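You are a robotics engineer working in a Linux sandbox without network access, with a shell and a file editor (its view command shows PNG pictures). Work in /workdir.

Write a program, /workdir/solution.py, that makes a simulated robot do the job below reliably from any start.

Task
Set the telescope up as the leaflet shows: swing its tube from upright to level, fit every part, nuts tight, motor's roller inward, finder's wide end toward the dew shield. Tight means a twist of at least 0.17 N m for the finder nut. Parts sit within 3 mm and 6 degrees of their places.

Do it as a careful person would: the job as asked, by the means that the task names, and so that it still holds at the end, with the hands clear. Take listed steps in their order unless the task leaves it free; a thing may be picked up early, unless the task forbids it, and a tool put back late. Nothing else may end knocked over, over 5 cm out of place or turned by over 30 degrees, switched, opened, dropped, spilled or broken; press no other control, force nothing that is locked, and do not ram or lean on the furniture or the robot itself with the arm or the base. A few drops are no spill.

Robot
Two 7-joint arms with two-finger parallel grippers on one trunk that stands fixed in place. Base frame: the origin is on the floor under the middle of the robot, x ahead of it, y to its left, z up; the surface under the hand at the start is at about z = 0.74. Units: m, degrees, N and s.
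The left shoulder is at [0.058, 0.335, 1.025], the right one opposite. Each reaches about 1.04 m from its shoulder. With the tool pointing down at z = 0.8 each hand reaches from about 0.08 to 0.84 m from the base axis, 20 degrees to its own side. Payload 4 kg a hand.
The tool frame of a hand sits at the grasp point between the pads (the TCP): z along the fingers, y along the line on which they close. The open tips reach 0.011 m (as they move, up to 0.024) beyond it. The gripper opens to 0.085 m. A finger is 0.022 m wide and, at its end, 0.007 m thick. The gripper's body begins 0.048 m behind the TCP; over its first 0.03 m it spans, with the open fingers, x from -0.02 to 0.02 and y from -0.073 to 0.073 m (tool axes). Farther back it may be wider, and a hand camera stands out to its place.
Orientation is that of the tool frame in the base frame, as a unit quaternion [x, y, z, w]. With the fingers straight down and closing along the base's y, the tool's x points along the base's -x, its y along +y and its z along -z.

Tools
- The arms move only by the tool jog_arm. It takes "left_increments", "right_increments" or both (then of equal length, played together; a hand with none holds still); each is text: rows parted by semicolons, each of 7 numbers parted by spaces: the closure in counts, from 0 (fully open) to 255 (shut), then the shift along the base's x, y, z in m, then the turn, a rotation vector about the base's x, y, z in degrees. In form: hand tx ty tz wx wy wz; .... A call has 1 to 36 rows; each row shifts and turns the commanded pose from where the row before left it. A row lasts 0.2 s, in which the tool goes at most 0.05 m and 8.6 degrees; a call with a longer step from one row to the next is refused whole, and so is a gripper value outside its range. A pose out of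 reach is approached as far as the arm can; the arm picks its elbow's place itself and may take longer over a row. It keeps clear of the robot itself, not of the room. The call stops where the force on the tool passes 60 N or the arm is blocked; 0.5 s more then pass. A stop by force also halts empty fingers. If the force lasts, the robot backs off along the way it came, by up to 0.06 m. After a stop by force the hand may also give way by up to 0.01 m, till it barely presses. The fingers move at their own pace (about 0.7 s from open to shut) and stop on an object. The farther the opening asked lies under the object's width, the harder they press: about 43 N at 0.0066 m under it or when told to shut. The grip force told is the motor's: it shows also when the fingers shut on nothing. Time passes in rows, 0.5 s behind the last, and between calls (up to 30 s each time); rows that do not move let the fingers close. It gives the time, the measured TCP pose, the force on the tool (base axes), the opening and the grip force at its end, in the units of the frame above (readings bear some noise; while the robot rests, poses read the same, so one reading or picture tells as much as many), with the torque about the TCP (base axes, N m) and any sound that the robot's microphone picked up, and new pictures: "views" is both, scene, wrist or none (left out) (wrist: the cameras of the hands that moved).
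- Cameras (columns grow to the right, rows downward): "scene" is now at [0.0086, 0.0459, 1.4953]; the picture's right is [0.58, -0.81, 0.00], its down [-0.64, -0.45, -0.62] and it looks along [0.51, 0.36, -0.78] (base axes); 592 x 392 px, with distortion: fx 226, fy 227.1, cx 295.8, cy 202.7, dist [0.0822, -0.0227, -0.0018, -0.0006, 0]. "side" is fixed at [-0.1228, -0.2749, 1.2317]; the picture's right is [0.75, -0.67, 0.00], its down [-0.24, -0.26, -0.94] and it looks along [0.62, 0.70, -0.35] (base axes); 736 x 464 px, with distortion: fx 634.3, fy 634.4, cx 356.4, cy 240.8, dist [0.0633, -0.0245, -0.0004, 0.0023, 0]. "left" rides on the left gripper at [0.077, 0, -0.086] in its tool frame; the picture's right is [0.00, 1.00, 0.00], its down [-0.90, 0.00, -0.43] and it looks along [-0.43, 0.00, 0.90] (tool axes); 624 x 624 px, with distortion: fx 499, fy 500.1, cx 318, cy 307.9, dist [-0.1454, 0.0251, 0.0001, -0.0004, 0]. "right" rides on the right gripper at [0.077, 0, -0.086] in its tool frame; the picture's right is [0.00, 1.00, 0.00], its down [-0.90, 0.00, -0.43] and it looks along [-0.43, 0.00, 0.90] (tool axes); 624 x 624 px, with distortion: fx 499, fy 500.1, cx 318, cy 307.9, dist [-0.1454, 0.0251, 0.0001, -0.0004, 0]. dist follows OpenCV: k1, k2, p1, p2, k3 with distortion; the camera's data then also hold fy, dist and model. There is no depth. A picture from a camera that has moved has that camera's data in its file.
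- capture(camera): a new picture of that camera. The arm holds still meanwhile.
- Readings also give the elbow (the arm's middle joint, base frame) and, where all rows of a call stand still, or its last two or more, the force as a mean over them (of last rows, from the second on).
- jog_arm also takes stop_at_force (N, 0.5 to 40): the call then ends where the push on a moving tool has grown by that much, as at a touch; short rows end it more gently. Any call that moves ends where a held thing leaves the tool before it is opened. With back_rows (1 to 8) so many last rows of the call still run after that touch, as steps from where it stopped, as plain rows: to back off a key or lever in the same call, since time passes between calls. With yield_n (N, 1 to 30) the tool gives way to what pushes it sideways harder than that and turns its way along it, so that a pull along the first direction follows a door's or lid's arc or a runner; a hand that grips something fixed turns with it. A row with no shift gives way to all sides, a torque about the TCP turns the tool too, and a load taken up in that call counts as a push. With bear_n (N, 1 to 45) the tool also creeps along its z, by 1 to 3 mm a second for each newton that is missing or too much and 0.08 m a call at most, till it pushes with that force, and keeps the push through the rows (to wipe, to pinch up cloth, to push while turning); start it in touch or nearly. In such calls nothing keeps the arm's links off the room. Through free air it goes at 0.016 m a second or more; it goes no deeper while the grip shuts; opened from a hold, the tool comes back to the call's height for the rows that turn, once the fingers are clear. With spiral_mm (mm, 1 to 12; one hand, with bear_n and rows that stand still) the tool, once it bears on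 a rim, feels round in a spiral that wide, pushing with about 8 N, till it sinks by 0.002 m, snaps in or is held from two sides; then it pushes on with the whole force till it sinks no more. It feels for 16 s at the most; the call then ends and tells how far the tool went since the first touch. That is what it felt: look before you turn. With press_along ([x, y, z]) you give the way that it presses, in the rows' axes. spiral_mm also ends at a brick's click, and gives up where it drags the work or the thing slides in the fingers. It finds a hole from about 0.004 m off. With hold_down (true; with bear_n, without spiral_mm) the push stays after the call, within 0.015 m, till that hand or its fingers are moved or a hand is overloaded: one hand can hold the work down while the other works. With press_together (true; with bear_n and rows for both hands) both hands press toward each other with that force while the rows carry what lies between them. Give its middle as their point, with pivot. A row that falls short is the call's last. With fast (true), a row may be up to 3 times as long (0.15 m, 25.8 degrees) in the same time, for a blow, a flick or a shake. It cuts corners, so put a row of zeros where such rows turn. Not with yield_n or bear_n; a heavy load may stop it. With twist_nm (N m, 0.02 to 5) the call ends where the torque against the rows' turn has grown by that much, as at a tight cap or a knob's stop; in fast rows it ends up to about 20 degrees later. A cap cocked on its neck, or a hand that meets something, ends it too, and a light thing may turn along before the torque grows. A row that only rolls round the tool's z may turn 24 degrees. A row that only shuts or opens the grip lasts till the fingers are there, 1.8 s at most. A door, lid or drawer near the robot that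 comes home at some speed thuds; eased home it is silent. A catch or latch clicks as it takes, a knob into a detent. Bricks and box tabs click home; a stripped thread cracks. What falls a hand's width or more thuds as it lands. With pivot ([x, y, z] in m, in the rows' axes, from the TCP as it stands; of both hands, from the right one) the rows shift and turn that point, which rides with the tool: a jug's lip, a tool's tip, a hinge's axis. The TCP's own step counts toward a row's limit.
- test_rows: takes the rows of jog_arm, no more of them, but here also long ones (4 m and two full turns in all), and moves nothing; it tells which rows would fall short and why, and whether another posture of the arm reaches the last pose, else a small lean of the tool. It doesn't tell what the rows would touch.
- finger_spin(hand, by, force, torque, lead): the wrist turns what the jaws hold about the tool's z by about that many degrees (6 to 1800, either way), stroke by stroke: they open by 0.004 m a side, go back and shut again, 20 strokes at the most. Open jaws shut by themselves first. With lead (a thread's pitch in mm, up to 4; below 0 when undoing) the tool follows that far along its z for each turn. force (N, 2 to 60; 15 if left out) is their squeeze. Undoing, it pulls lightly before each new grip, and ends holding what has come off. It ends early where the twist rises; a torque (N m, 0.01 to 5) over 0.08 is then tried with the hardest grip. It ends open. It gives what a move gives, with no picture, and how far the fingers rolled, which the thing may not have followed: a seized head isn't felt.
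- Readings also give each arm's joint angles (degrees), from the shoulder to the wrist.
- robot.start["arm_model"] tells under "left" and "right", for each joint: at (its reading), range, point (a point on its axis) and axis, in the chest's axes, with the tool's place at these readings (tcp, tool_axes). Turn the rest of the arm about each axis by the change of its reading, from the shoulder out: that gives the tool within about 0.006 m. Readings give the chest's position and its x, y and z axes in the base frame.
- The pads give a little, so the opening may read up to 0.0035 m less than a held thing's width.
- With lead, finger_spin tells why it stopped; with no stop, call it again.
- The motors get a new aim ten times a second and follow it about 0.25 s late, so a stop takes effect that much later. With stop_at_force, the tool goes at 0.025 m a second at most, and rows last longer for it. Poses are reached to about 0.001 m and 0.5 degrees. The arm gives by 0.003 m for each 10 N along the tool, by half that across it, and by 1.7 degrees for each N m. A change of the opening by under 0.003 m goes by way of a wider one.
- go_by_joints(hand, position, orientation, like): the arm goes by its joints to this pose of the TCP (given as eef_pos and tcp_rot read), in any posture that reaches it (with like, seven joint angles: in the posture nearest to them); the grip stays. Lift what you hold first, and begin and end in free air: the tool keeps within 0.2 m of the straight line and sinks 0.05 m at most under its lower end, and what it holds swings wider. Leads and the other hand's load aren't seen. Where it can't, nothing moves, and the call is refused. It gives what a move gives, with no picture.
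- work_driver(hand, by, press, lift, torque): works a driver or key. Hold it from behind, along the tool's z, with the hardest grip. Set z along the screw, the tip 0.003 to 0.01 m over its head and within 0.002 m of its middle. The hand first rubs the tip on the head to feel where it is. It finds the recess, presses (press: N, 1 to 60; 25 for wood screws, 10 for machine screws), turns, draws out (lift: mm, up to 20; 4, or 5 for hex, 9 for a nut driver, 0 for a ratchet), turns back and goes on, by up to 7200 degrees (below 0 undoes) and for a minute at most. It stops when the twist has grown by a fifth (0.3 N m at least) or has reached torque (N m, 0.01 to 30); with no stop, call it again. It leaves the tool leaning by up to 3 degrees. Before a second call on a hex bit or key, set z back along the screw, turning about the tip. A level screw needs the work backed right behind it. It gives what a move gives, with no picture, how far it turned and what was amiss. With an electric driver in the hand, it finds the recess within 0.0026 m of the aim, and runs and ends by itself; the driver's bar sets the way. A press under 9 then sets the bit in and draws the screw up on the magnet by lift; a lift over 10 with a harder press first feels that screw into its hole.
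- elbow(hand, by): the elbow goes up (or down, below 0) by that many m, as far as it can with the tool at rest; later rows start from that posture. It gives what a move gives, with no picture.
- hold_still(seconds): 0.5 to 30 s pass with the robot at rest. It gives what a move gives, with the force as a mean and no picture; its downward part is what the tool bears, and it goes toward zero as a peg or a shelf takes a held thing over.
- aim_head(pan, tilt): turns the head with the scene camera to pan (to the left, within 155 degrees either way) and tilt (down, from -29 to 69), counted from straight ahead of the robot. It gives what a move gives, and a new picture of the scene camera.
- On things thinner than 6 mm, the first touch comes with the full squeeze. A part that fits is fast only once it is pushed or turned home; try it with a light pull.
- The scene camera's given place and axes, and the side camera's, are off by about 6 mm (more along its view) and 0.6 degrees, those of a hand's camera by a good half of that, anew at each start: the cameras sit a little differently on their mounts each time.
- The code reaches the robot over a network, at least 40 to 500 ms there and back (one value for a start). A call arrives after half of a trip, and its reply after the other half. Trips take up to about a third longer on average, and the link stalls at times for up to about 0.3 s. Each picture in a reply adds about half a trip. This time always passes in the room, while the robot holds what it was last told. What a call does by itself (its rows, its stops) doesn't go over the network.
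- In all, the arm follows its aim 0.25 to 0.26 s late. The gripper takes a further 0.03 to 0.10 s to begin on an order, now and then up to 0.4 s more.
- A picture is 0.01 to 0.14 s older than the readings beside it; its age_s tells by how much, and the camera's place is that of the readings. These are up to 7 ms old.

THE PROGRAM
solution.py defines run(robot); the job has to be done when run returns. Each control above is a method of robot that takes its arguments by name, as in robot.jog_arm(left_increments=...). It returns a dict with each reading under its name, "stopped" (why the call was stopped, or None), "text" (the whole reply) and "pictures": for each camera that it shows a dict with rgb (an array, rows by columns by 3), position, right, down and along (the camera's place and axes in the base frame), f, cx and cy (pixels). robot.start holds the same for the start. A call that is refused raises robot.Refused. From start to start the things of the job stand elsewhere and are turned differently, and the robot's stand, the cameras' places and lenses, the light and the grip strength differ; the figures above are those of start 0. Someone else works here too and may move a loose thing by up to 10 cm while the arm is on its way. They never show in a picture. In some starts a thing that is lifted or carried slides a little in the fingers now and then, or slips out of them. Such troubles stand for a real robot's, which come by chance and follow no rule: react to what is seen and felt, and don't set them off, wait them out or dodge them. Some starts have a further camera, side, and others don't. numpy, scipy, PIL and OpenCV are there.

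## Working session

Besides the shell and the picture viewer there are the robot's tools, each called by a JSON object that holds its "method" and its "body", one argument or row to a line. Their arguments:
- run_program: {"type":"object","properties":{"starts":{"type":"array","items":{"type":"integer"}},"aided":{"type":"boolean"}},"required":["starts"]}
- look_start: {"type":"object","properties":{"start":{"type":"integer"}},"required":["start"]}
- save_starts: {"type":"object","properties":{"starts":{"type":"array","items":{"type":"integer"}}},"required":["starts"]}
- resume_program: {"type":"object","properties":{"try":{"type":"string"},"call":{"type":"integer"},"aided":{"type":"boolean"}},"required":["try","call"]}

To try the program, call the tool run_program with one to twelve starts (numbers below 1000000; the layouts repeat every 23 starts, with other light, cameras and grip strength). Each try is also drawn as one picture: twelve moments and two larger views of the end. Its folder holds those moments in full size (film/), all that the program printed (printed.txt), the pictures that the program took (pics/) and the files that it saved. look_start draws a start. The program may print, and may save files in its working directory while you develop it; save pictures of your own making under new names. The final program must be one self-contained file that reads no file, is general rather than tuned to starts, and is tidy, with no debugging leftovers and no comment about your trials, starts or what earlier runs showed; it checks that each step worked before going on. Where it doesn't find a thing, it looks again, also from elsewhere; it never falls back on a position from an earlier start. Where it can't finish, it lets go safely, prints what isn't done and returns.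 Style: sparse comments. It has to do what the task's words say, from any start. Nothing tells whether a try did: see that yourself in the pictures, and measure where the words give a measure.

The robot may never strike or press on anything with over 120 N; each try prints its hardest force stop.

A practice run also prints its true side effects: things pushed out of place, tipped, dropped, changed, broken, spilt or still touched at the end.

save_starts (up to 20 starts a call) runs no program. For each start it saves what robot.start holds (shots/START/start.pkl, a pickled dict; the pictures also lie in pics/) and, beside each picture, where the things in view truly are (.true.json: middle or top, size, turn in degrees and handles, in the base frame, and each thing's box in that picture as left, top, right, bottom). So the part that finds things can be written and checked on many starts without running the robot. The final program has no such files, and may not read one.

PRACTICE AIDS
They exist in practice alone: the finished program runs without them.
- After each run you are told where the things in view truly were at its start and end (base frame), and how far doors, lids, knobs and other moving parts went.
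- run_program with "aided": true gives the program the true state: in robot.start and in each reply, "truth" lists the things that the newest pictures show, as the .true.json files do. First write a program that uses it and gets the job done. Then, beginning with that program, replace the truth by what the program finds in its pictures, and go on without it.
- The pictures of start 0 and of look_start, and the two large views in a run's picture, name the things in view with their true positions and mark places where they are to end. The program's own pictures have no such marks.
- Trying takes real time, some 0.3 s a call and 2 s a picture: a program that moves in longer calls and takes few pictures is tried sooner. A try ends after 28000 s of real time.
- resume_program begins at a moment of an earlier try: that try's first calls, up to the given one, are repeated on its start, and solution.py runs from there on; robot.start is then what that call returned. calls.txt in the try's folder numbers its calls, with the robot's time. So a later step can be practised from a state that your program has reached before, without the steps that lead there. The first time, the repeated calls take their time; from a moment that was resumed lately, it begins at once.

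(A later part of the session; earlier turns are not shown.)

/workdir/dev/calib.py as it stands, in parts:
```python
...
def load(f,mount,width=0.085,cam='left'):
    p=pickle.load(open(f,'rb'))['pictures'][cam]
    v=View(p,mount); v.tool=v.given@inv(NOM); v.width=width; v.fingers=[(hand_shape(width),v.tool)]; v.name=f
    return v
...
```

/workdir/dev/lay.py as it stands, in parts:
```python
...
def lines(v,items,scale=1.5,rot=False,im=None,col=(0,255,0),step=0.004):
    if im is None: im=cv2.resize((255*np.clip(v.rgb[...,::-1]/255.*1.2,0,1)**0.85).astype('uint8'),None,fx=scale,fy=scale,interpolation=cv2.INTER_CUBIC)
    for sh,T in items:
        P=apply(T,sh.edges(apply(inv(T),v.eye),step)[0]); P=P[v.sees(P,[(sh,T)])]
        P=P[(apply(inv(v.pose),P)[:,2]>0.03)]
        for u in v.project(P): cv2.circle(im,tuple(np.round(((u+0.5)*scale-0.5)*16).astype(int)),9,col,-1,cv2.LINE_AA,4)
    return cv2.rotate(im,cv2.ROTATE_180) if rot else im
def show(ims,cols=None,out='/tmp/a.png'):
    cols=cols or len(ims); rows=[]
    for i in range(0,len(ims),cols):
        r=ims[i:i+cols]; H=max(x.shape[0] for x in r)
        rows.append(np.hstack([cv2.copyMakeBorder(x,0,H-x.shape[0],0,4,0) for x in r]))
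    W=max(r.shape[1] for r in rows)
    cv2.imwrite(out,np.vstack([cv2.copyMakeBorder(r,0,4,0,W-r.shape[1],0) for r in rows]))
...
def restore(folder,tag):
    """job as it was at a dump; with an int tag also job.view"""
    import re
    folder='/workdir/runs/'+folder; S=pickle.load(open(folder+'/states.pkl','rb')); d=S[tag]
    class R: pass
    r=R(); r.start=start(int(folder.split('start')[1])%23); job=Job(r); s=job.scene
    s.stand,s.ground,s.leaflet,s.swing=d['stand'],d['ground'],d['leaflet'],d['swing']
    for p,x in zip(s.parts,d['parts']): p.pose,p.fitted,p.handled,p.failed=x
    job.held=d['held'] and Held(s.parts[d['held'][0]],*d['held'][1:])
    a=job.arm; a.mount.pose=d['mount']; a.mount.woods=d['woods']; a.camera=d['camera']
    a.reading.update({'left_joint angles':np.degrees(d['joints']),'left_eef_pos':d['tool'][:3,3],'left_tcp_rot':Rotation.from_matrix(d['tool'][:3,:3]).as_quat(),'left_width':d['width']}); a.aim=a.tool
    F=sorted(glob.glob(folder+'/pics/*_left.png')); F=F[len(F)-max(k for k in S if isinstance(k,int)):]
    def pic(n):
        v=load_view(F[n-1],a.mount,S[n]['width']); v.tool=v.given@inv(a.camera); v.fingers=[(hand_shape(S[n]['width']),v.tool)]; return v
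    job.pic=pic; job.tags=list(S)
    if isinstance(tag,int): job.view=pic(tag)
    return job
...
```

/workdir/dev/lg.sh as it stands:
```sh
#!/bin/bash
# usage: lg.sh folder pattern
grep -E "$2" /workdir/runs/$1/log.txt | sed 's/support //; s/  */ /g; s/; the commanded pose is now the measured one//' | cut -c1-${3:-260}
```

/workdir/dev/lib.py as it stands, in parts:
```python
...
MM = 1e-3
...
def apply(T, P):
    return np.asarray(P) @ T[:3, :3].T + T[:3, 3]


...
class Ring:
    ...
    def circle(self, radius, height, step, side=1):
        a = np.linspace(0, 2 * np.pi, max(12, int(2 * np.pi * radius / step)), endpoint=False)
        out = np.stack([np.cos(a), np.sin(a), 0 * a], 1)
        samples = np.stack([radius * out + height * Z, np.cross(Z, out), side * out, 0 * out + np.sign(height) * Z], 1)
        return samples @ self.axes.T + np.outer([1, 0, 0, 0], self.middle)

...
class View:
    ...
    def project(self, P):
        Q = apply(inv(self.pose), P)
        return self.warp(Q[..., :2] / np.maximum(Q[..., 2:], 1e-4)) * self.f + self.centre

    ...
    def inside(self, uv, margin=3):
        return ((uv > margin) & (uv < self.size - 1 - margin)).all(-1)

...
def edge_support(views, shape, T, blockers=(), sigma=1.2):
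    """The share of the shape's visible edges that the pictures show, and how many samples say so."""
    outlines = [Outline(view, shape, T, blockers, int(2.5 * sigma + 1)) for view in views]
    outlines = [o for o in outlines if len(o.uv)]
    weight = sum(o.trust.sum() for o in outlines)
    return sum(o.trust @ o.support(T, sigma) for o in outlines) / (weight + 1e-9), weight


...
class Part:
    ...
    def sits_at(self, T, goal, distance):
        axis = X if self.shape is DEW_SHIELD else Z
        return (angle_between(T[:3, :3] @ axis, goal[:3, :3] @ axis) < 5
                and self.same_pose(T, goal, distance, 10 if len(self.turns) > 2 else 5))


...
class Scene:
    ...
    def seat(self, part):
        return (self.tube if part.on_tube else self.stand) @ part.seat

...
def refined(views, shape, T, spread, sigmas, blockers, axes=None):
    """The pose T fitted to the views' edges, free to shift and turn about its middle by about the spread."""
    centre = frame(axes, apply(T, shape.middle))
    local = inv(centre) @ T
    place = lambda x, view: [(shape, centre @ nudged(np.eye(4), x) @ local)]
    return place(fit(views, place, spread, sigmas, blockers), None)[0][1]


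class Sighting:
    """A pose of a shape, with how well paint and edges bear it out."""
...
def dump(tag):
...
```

View /tmp/a.png

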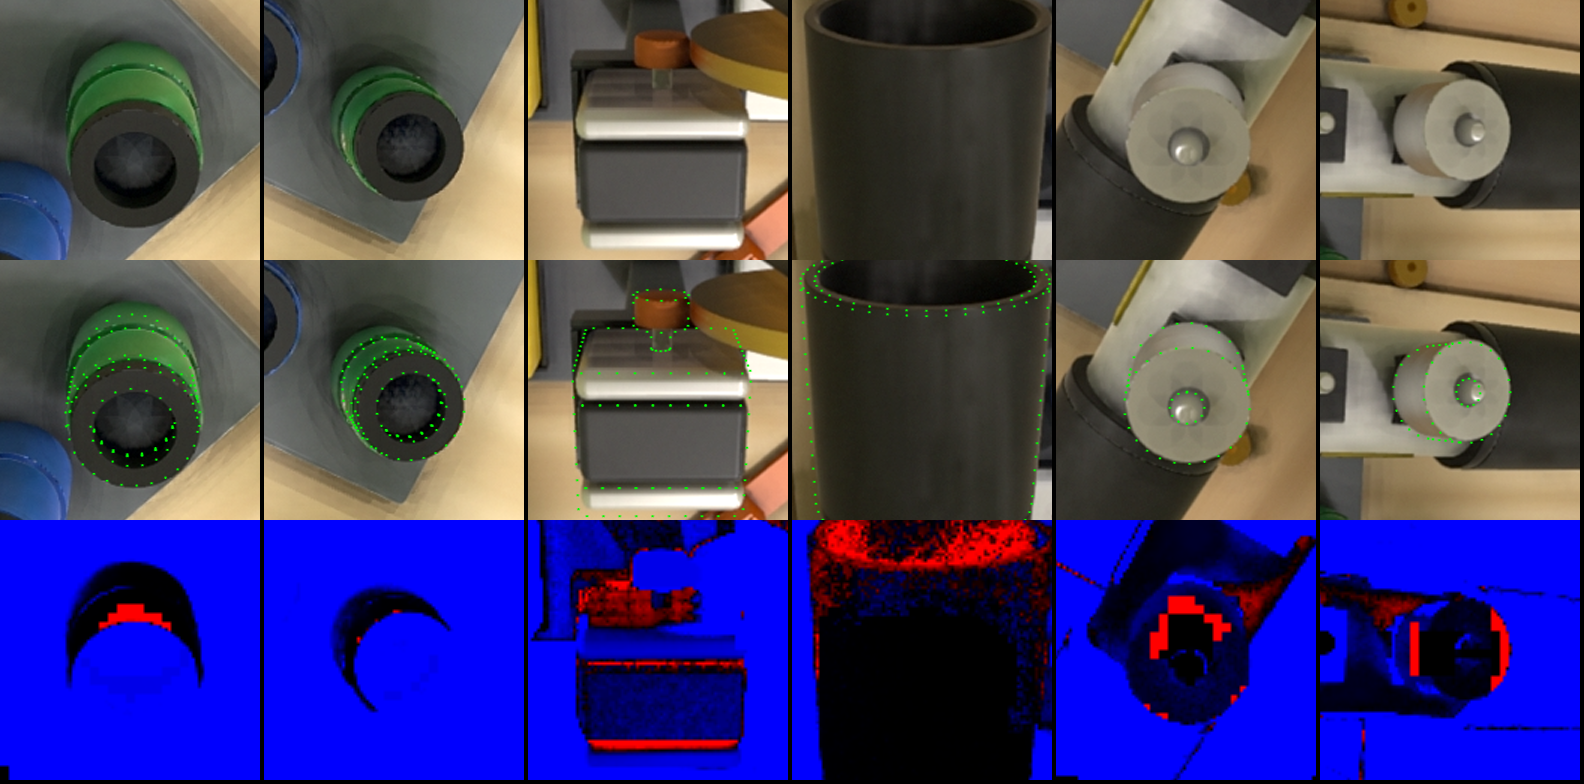

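```bash
cd /workdir && cat > dev/t_seat.py <<'E'
import sys,time
from lay import *
out=[]
for f in sys.argv[2:]:
    S=pickle.load(open('/workdir/runs/'+f+'/states.pkl','rb')); ns=[k for k in S if isinstance(k,int)]
    for n in ns[13:130]:
        if S[n]['held']: continue
        job=restore(f,n); s=job.scene; v=job.view
        for i,p in enumerate(s.parts):
            if p.on_tube and s.swing<88: continue
            if i>=8 and i!=11 and not s.parts[7].fitted or i==12 and not s.parts[11].fitted: continue
            present=p.fitted
            if p.handled and not p.fitted: continue
            T=s.seat(p); m=apply(T,p.shape.middle)
            if np.linalg.norm(v.eye-m)>0.3 or not v.inside(v.project(m[None]),70)[0]: continue
            looks=s.looks([v],p); R=refined([v],p.shape,T,[3*MM]*3+[0.04]*3,(8,5,3,2,1.5),looks[0].things); g=Sighting(looks,p.shape,R,2)
            w=edge_support([v],p.shape,R,looks[0].things,2)[1]; w0=edge_support([v],p.shape,R,[],2)[1]
            out.append((f,n,i,present,g.paint,g.edges,w,w0,p.sits_at(R,T,2.8*MM),edge_support([v],p.shape,R,looks[0].things,1.2)[0]))
pickle.dump(out,open(sys.argv[1],'wb'))
E
cd dev; export OMP_NUM_THREADS=1; (python3 t_seat.py /tmp/s1.pkl 020_start25 020_start24 020_start33 & python3 t_seat.py /tmp/s2.pkl 020_start23 020_start40 019_start16; wait); python3 - <<'E'
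import pickle,numpy as np
o=pickle.load(open('/tmp/s1.pkl','rb'))+pickle.load(open('/tmp/s2.pkl','rb'))
np.set_printoptions(precision=2,suppress=True,linewidth=200)
for i in range(13):
  for pr in (True,False):
    a=np.array([r[4:] for r in o if r[2]==i and r[3]==pr and r[6]>0.4*r[7] and r[6]>20],float)
    if len(a): print(i,pr,len(a),'paint',np.percentile(a[:,0],[0,10,50,100]),'edges',np.percentile(a[:,1],[0,10,50,90,100]),'sits',a[:,4].mean().round(2), 'max edges sitting',a[a[:,4]>0,1].max(initial=0).round(2))
E
```

```text
0 True 35 paint [0.41 0.44 0.65 0.76] edges [0.77 0.84 0.91 0.95 0.97] sits 0.86 max edges sitting 0.97
0 False 1 paint [-0.6 -0.6 -0.6 -0.6] edges [0.43 0.43 0.43 0.43 0.43] sits 0.0 max edges sitting 0.0
1 True 10 paint [0.27 0.35 0.63 0.78] edges [0.77 0.81 0.87 0.9  0.9 ] sits 0.9 max edges sitting 0.9
1 False 6 paint [-0.87 -0.87 -0.86 -0.81] edges [0.32 0.33 0.4  0.62 0.68] sits 0.17 max edges sitting 0.32
2 True 26 paint [-0.08  0.03  0.26  0.46] edges [0.62 0.7  0.75 0.84 0.88] sits 0.81 max edges sitting 0.88
2 False 8 paint [-0.83 -0.78 -0.72 -0.65] edges [0.28 0.29 0.34 0.44 0.46] sits 0.88 max edges sitting 0.44
3 True 19 paint [-0.1  -0.04  0.18  0.4 ] edges [0.62 0.69 0.73 0.78 0.82] sits 0.79 max edges sitting 0.82
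3 False 15 paint [-0.85 -0.84 -0.8  -0.66] edges [0.24 0.26 0.49 0.64 0.67] sits 0.33 max edges sitting 0.67
4 True 26 paint [-0.03  0.15  0.31  0.61] edges [0.65 0.68 0.73 0.79 0.82] sits 0.96 max edges sitting 0.82
4 False 7 paint [-0.85 -0.84 -0.84 -0.82] edges [0.2  0.21 0.21 0.33 0.44] sits 0.29 max edges sitting 0.21
5 True 22 paint [-0.27 -0.05  0.38  0.6 ] edges [0.71 0.75 0.84 0.94 0.96] sits 0.95 max edges sitting 0.96
6 True 29 paint [-0.09  0.22  0.44  0.65] edges [0.68 0.76 0.82 0.9  0.92] sits 1.0 max edges sitting 0.92
6 False 11 paint [-0.81 -0.77 -0.66 -0.29] edges [0.36 0.42 0.46 0.53 0.54] sits 0.09 max edges sitting 0.36
7 True 19 paint [0.17 0.26 0.44 0.72] edges [0.77 0.78 0.82 0.86 0.88] sits 1.0 max edges sitting 0.88
7 False 12 paint [-0.87 -0.87 -0.87 -0.71] edges [0.57 0.59 0.62 0.67 0.68] sits 0.17 max edges sitting 0.66
8 True 10 paint [-0.2   0.22  0.38  0.67] edges [0.69 0.81 0.84 0.88 0.9 ] sits 1.0 max edges sitting 0.9
9 True 6 paint [0.33 0.4  0.61 0.65] edges [0.73 0.75 0.79 0.84 0.88] sits 1.0 max edges sitting 0.88
9 False 7 paint [-0.87 -0.87 -0.82 -0.12] edges [0.37 0.38 0.54 0.61 0.65] sits 0.57 max edges sitting 0.65
10 True 8 paint [0.05 0.25 0.59 0.73] edges [0.76 0.77 0.85 0.92 0.92] sits 1.0 max edges sitting 0.92
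10 False 16 paint [-0.87 -0.87 -0.82 -0.65] edges [0.31 0.36 0.49 0.54 0.6 ] sits 0.19 max edges sitting 0.48
11 True 6 paint [-0.53 -0.37  0.19  0.61] edges [0.72 0.77 0.87 0.92 0.94] sits 1.0 max edges sitting 0.94
11 False 5 paint [-0.65 -0.61 -0.16 -0.01] edges [0.23 0.27 0.41 0.57 0.63] sits 0.2 max edges sitting 0.33
12 True 2 paint [0.68 0.68 0.68 0.68] edges [0.78 0.79 0.8  0.82 0.83] sits 1.0 max edges sitting 0.83
```

```bash
cd /workdir && dev/lg.sh 020_start23 'TROUBLE|take|set down|seek|examine|SLID|shut' 150 | tail -48 | cut -c1-150; echo; dev/lg.sh 020_start40 'nut' 150 | head -12
```

```text
 1175 set down finder nut [373.6 224.1 761.3] 90 lean 16.8
 1187 take finder nut grip 5 way 0.708 lean 6.08 q [41.2 25.6 28.6 114.6 -13.6 49.4 -154.6]
 1210 shut 23.8 of 25 force [-0.1 -0.4 0.3]
 1213 set down finder nut [376.2 226.8 761.3] 90 lean 5.83
 1226 take finder nut grip 5.7 way 0.08 lean 6.1 q [23.3 23.4 0.0 115.5 5.1 46.1 -147.6]
 1240 shut 23.9 of 25 force [0.0 0.0 -0.2]
 1243 set down finder nut [376.2 226.8 761.3] 90 lean 6.32
 1254 take finder nut grip 5.7 way 0.0746 lean 5.9 q [23.1 23.3 0.0 115.4 4.9 46.1 32.1]
 1278 shut 24.1 of 25 force [0.4 -0.1 0.4]
 1280 set down finder nut [373.6 224.1 761.3] 90 lean 4.99
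 1292 take finder nut grip 3.56 way 1.64 lean 42 q [23.8 57.8 0.0 66.6 4.3 97.4 5.4]
 1311 shut 24.2 of 25 force [0.3 0.2 0.8]
 1320 TROUBLE the finder nut slipped out of the fingers
 1325 seek finder nut [-15.9 -126.4 0.0] [475.7 283.7 756.1] 0.677 0.941
 1334 examine finder nut 2 [2.0 1.7 0.6 6.3 -8.3 0.0] 1.03 0.734 0.849
 1334 take finder nut grip 0.3 way 0.437 lean 1.03 q [6.5 27.4 0.0 108.5 0.7 43.1 -97.0]
 1351 shut 24.9 of 25 force [0.0 1.3 0.3]
 1578 take finder scope grip 0.16 way 0.151 lean 11.7 q [-46.0 57.0 0.0 47.9 8.4 66.6 -44.8]
 1598 shut 19.6 of 20.4 force [0.2 -0.6 0.5]
 1665 take barlow lens grip 0.16 way 0.165 lean 12 q [0.2 27.7 0.0 103.0 7.2 59.8 25.6]
 1685 shut 38.3 of 39.4 force [-0.5 0.1 0.3]
 1696 TROUBLE the barlow lens slipped out of the fingers
 1701 seek barlow lens [-95.9 -154.5 0.0] [371.5 288.9 768.8] 0.772 0.716
 1714 examine barlow lens 2 [0.3 0.5 0.6 -0.3 -2.2 -0.2] 89.5 0.77 0.66
 1714 take barlow lens grip 5 way 0.0358 lean 6.47 q [7.7 21.6 0.0 118.5 0.6 46.3 2.3]
 1738 shut 39.2 of 39.4 force [-0.2 -0.3 0.4]
 1741 TROUBLE the barlow lens slipped out of the fingers
 1743 TROUBLE the arm did not get through: stopped in row 1 (left hand): the held thing left the tool
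 1750 seek barlow lens [-110.0 -340.0 0.0]
 1756 seek barlow lens [130.0 -330.0 0.0]
 1760 seek barlow lens [130.0 -100.0 0.0]
 1763 seek barlow lens [130.0 100.0 0.0]
 1768 seek barlow lens [130.0 360.0 0.0]
 1776 seek barlow lens [-110.0 330.0 0.0]
 1779 seek barlow lens [-110.0 110.0 0.0]
 1783 seek barlow lens [-110.0 -110.0 0.0]
 1795 seek barlow lens [40.0 -110.0 20.0]
 1814 seek barlow lens [40.0 110.0 20.0]
 1830 seek barlow lens [-30.0 0.0 20.0]
 1846 seek barlow lens [130.0 30.0 0.0]
 1852 seek barlow lens [300.0 -100.0 0.0]
 1858 seek barlow lens [280.0 -400.0 0.0]
 1863 seek barlow lens [0.0 -520.0 0.0]
 1872 seek barlow lens [0.0 480.0 0.0]
 1882 seek barlow lens [-30.0 -50.0 50.0]
 1890 seek barlow lens [-20.0 50.0 90.0]
 self.seek(part)
 File "solution.py", line 1584, in seek

 84 found finder nut [350.6 428.9 756.7] 0.167 0.723 0.819
 84 found finder nut [285.1 339.6 749.9] 18.2 0.691 0.839
 170 examine finder nut 2 [-0.1 0.0 0.3 0.1 -0.5 0.0] 18.7 0.629 0.836
 926 take finder nut grip 0.3 way 0.767 lean 0.167 q [-19.2 17.0 0.0 127.0 -0.2 36.1 139.4]
 974 seated? finder nut [0.6 -0.8 1.2] 0.0742 0.53 0.923
 1189 seated? finder nut [0.4 -0.3 1.4] 0.377 0.559 0.898
 1189 finder nut fitted
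 1189 TROUBLE there is no way to grip the finder nut
 1205 seek finder nut [-214.7 -70.4 0.0] [282.2 339.6 750.2] 0.672 0.902
 1219 examine finder nut 2 [5.2 -0.0 0.4 -0.9 -20.8 -0.1] 18.5 0.654 0.838
 1219 TROUBLE there is no way to grip the finder nut
 1235 seek finder nut [-214.8 -70.4 0.0] [282.5 339.6 750.1] 0.675 0.896
```

```bash
cd /workdir && dev/lg.sh 020_start23 'TROUBLE|take|set down|examine|hold|confirm|found finder nut' 150 | awk '$1>1000 && $1<1325 || /found finder nut/' | cut -c1-130 | head -60
```

```text
 72 found finder nut [351.0 196.0 757.9] 9.27 0.594 0.812
 72 found finder nut [330.0 254.7 751.3] 90.5 0.675 0.771
 1014 take finder nut grip 5 way 0.7 lean 5.5 q [13.8 18.9 0.0 125.9 -1.7 40.5 -9.6]
 1026 confirm [0.4 -0.2 0.0 0.0 0.0 -0.5] 0.635 0.855
 1032 confirm [-0.1 0.3 0.3 0.0 0.1 0.1] 0.501 0.862
 1037 hold [-1.2 0.3 -0.6 0.0 -0.6 0.0] still 0.549 0.753 slid 0.552 0.763 
 1037 set down finder nut [386.1 216.9 761.3] 90 lean 5.29
 1042 hold [-0.1 -0.0 0.0 -0.0 -0.0 -0.1] still 0.491 0.818 slid 0.481 0.824 
 1051 confirm [-0.5 0.4 0.0 -0.1 -0.1 -0.5] 0.716 0.842
 1051 take finder nut grip 5 way 0.434 lean 17.8 q [21.7 33.8 0.0 100.0 2.9 63.9 7.0]
 1059 confirm [0.2 -0.2 -0.0 0.0 0.1 -0.1] 0.63 0.857
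 1064 confirm [-0.0 -0.0 0.1 -0.0 -0.1 0.5] 0.606 0.825
 1069 hold [0.0 -0.0 0.8 -0.0 -1.3 -0.1] still 0.542 0.778 slid 0.553 0.802 
 1069 set down finder nut [386.1 216.9 761.3] 90 lean 16.8
 1072 hold [-0.2 -0.1 0.4 0.0 -0.5 0.0] still 0.558 0.783 slid 0.588 0.805 
 1081 confirm [-0.5 0.2 -0.0 0.0 0.1 -0.8] 0.643 0.859
 1081 take finder nut grip 5 way 0.708 lean 6.23 q [41.3 25.3 28.6 115.1 -13.3 49.2 -154.3]
 1096 confirm [-1.2 0.8 -0.0 0.1 0.2 0.2] 0.759 0.805
 1102 confirm [-0.3 0.1 0.2 -0.0 -0.0 -0.0] 0.807 0.872
 1107 hold [0.3 0.2 0.5 -0.0 -0.6 0.0] still 0.526 0.888 slid 0.559 0.905 
 1107 set down finder nut [383.5 214.2 761.3] 90 lean 6.59
 1111 hold [-0.1 0.0 0.2 0.0 -0.0 -0.0] still 0.535 0.884 slid 0.556 0.89 
 1119 confirm [0.2 -0.2 -0.0 0.1 0.1 0.4] 0.751 0.802
 1119 take finder nut grip 5 way 0.649 lean 5.74 q [13.7 16.3 0.0 127.2 -7.4 32.6 -128.0]
 1127 confirm [-0.4 0.7 -0.0 -0.0 -0.0 0.2] 0.806 0.843
 1133 confirm [-0.2 0.3 -0.1 -0.4 -0.2 -0.3] 0.766 0.862
 1138 hold [1.4 0.1 1.0 0.0 -0.3 0.0] still 0.62 0.902 slid 0.635 0.909 
 1138 set down finder nut [373.6 224.1 761.3] 90 lean 5.25
 1148 hold [0.0 0.0 0.1 -0.0 0.0 -0.1] still 0.686 0.896 slid 0.688 0.898 
 1157 confirm [-0.1 0.6 -0.0 -0.1 -0.1 -0.3] 0.775 0.862
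 1157 take finder nut grip 5 way 0.334 lean 17.8 q [21.6 34.1 0.0 99.1 2.7 64.4 7.0]
 1165 confirm [-0.1 -0.5 -0.0 0.0 0.0 -0.1] 0.772 0.901
 1170 confirm [0.5 -0.0 -0.1 0.1 0.1 0.6] 0.756 0.896
 1175 hold [-0.5 0.4 0.1 0.0 -1.1 0.0] still 0.611 0.855 slid 0.63 0.885 
 1175 set down finder nut [373.6 224.1 761.3] 90 lean 16.8
 1178 hold [-0.2 0.0 0.3 -0.0 -0.6 -0.0] still 0.655 0.868 slid 0.68 0.9 
 1187 confirm [-0.3 0.4 -0.0 0.0 0.0 -0.3] 0.75 0.905
 1187 take finder nut grip 5 way 0.708 lean 6.08 q [41.2 25.6 28.6 114.6 -13.6 49.4 -154.6]
 1202 confirm [-1.5 1.1 0.0 0.0 0.0 0.2] 0.809 0.776
 1208 confirm [-0.1 0.1 0.1 -0.0 -0.1 -0.1] 0.72 0.831
 1213 hold [-0.4 0.0 -0.4 0.0 0.2 -0.0] still 0.382 0.855 slid 0.388 0.857 
 1213 set down finder nut [376.2 226.8 761.3] 90 lean 5.83
 1217 hold [0.1 0.0 -0.1 0.0 0.0 -0.0] still 0.414 0.848 slid 0.422 0.848 
 1226 confirm [-0.1 0.6 0.1 0.1 0.1 0.6] 0.791 0.789
 1226 take finder nut grip 5.7 way 0.08 lean 6.1 q [23.3 23.4 0.0 115.5 5.1 46.1 -147.6]
 1232 confirm [0.2 -0.1 0.0 0.1 0.1 0.4] 0.791 0.797
 1238 confirm [-0.0 0.3 0.4 0.1 0.1 -1.0] 0.713 0.787
 1243 hold [0.3 0.0 0.5 0.0 -0.5 -0.3] still 0.415 0.832 slid 0.418 0.836 
 1243 set down finder nut [376.2 226.8 761.3] 90 lean 6.32
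 1245 hold [-0.0 0.0 0.1 0.0 -0.1 -0.2] still 0.422 0.829 slid 0.43 0.834 
 1254 confirm [0.1 0.1 0.0 0.1 0.1 1.2] 0.798 0.791
 1254 take finder nut grip 5.7 way 0.0746 lean 5.9 q [23.1 23.3 0.0 115.4 4.9 46.1 32.1]
 1270 confirm [0.2 -1.1 -0.0 -0.1 -0.1 -0.3] 0.786 0.85
 1276 confirm [0.2 -0.4 0.0 0.0 0.0 0.1] 0.756 0.873
 1280 hold [0.0 0.0 0.2 0.0 -1.0 0.0] still 0.648 0.892 slid 0.66 0.9 
 1280 set down finder nut [373.6 224.1 761.3] 90 lean 4.99
 1284 hold [-0.1 -0.0 0.1 0.0 -0.2 0.0] still 0.679 0.888 slid 0.696 0.896 
 1292 confirm [0.0 0.6 -0.0 -0.1 -0.2 -0.0] 0.783 0.864
 1292 take finder nut grip 3.56 way 1.64 lean 42 q [23.8 57.8 0.0 66.6 4.3 97.4 5.4]
 1303 confirm [0.7 -0.7 -0.2 0.1 0.1 0.5] 0.677 0.895
```

View /workdir/runs/020_start23/film.png

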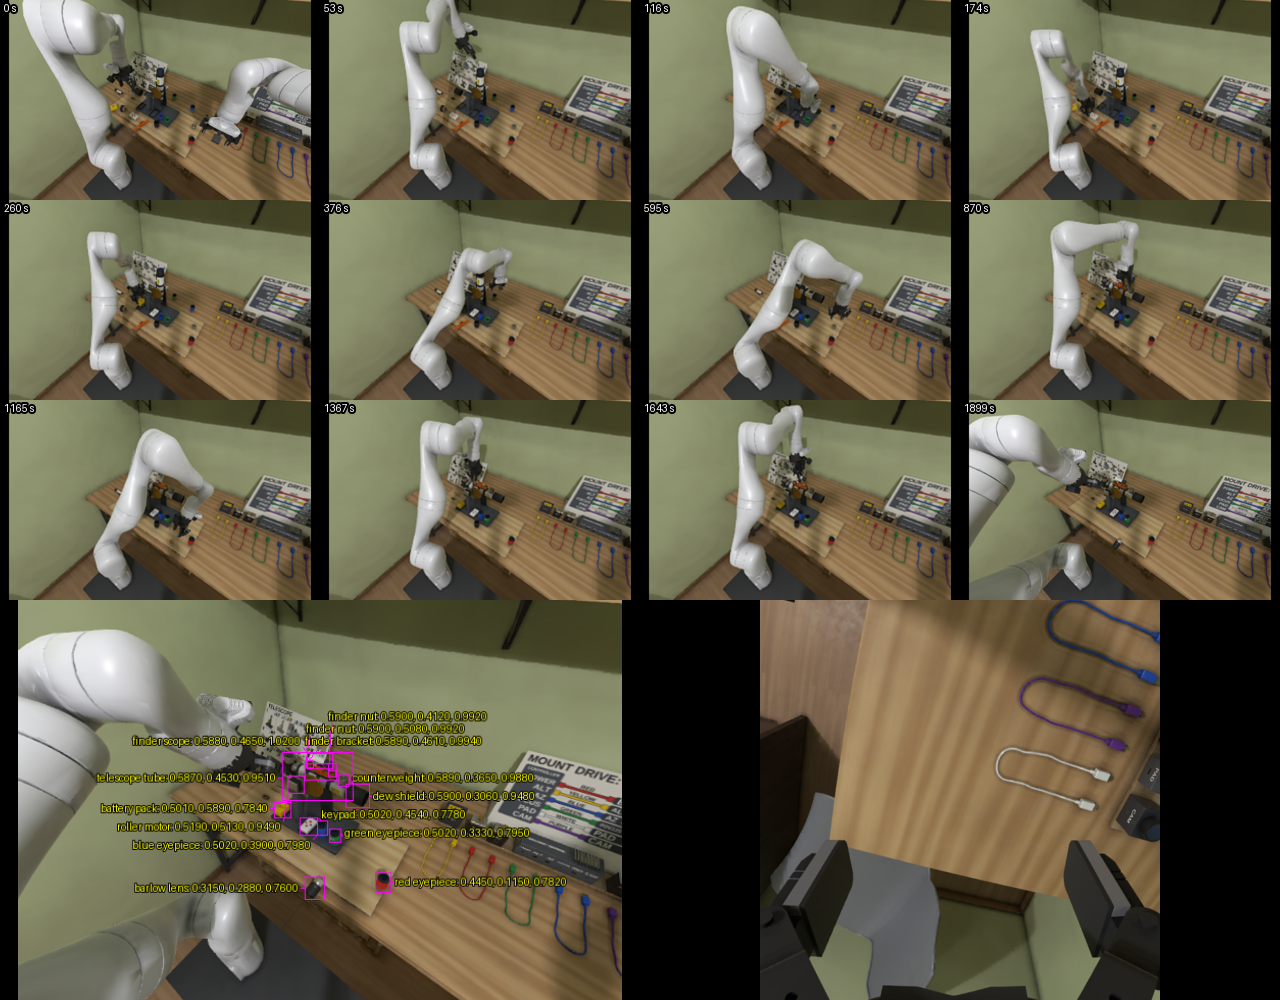

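```bash
cd /workdir && rm -f /tmp/a.png; dev/lg.sh 020_start23 'pic |seek barlow|take batt|seek batt' 100 | grep -B1 -E 'seek|take' | grep -v '^--' | awk '/pic/{p=$3} /seek|take/{print p,$0}' | cut -c1-70 | head -14; dev/lg.sh 020_start40 'pic |batt' 100 | grep -B1 batt | grep -v '^--' | awk '/pic/{p=$3} /batt/{print p,$0}' | cut -c1-120; grep -h -o '"name": "battery pack"[^}]*' shots/0/pics/*.true.json | head -1
```

```text
25  202 take battery pack grip 1.16 way 0.162 lean 11.7 q [-54.4 50.0 
27  222 seek battery pack [-189.4 304.7 0.0] [360.8 765.6 764.1] 0.764
29  231 take battery pack grip 1.16 way 0.192 lean 11.7 q [-57.3 49.8 
158  1701 seek barlow lens [-95.9 -154.5 0.0] [371.5 288.9 768.8] 0.77
163  1750 seek barlow lens [-110.0 -340.0 0.0]
164  1756 seek barlow lens [130.0 -330.0 0.0]
165  1760 seek barlow lens [130.0 -100.0 0.0]
166  1763 seek barlow lens [130.0 100.0 0.0]
167  1768 seek barlow lens [130.0 360.0 0.0]
168  1776 seek barlow lens [-110.0 330.0 0.0]
169  1779 seek barlow lens [-110.0 110.0 0.0]
170  1783 seek barlow lens [-110.0 -110.0 0.0]
171  1795 seek barlow lens [40.0 -110.0 20.0]
172  1814 seek barlow lens [40.0 110.0 20.0]
11  84 found battery pack [374.1 777.3 764.4] 18.1 0.729 0.84
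15  152 examine battery pack 2 [1.1 -0.1 -0.0 2.1 -2.3 0.2] 16 0.768 0.809
33  304 take battery pack grip 1.16 way 0.737 lean 17.8 q [-55.1 60.4 0.0 43.2 0.1 94.1 62.4]
36  343 TROUBLE the battery pack slipped out of the fingers
37  349 seek battery pack [-94.6 275.2 0.0] [395.9 717.1 765.9] 0.772 0.887
39  359 examine battery pack 2 [0.3 -0.3 -0.3 -1.0 -0.8 -0.2] 0.847 0.799 0.762
39  359 take battery pack grip 1.16 way 0.144 lean 11.5 q [-45.7 46.7 0.0 70.3 4.7 73.7 24.7]
41  376 TROUBLE the fingers did not get round the battery pack
42  381 seek battery pack [-104.2 306.5 0.0] [355.4 717.3 765.5] 0.736 0.822
44  391 examine battery pack 2 [0.7 0.1 0.2 -0.2 -1.1 -0.6] 0.968 0.765 0.802
44  391 take battery pack grip 1.16 way 0.135 lean 11.2 q [-48.8 43.1 0.0 77.8 5.1 69.4 25.6]
50  437 seated? battery pack [-0.5 0.5 0.9] 0.44 0.615 0.944
50  437 battery pack fitted
"name": "battery pack", "centre": [0.361, 0.765, 0.766], "size": [0.034, 0.058, 0.034], "yaw": -123.0, "tilt": 0, "foot_top_z": [0.749, 0.783], "box": [507, 76, 606, 171]
```

```bash
cd /workdir && rm -f /tmp/a.png; cat > /tmp/d.py <<'E'
import sys,time; sys.path.insert(0,'/workdir/dev')
from lay import *
job=restore('020_start23',170); s=job.scene; v=job.view
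im=lines(v,[],1.0)
for x,c in ((-245,(0,0,255)),(-265,(0,255,0))):
    for u in v.project(apply(s.ground,np.array([[x,y,-9] for y in range(-400,300,10)])*MM)): cv2.circle(im,tuple(u.astype(int)),1,c,-1)
ims=[im]; cr=[]
for f,n,i in (('020_start23',28,1),('020_start23',29,1),('020_start40',38,1),('020_start40',44,1)):
    job=restore(f,n); p=job.scene.parts[i]; v=job.view; c=v.project(p.middle).astype(int)
    im=cv2.copyMakeBorder(lines(v,[],1.5),200,200,200,200,0); x,y=(c*1.5).astype(int)+200; cr.append(im[y-155:y+155,x-155:x+155])
ims.append(np.vstack([np.hstack(cr[:2]),np.hstack(cr[2:])]))
show(ims)
E
python3 /tmp/d.py
```

```text
(no output)
```

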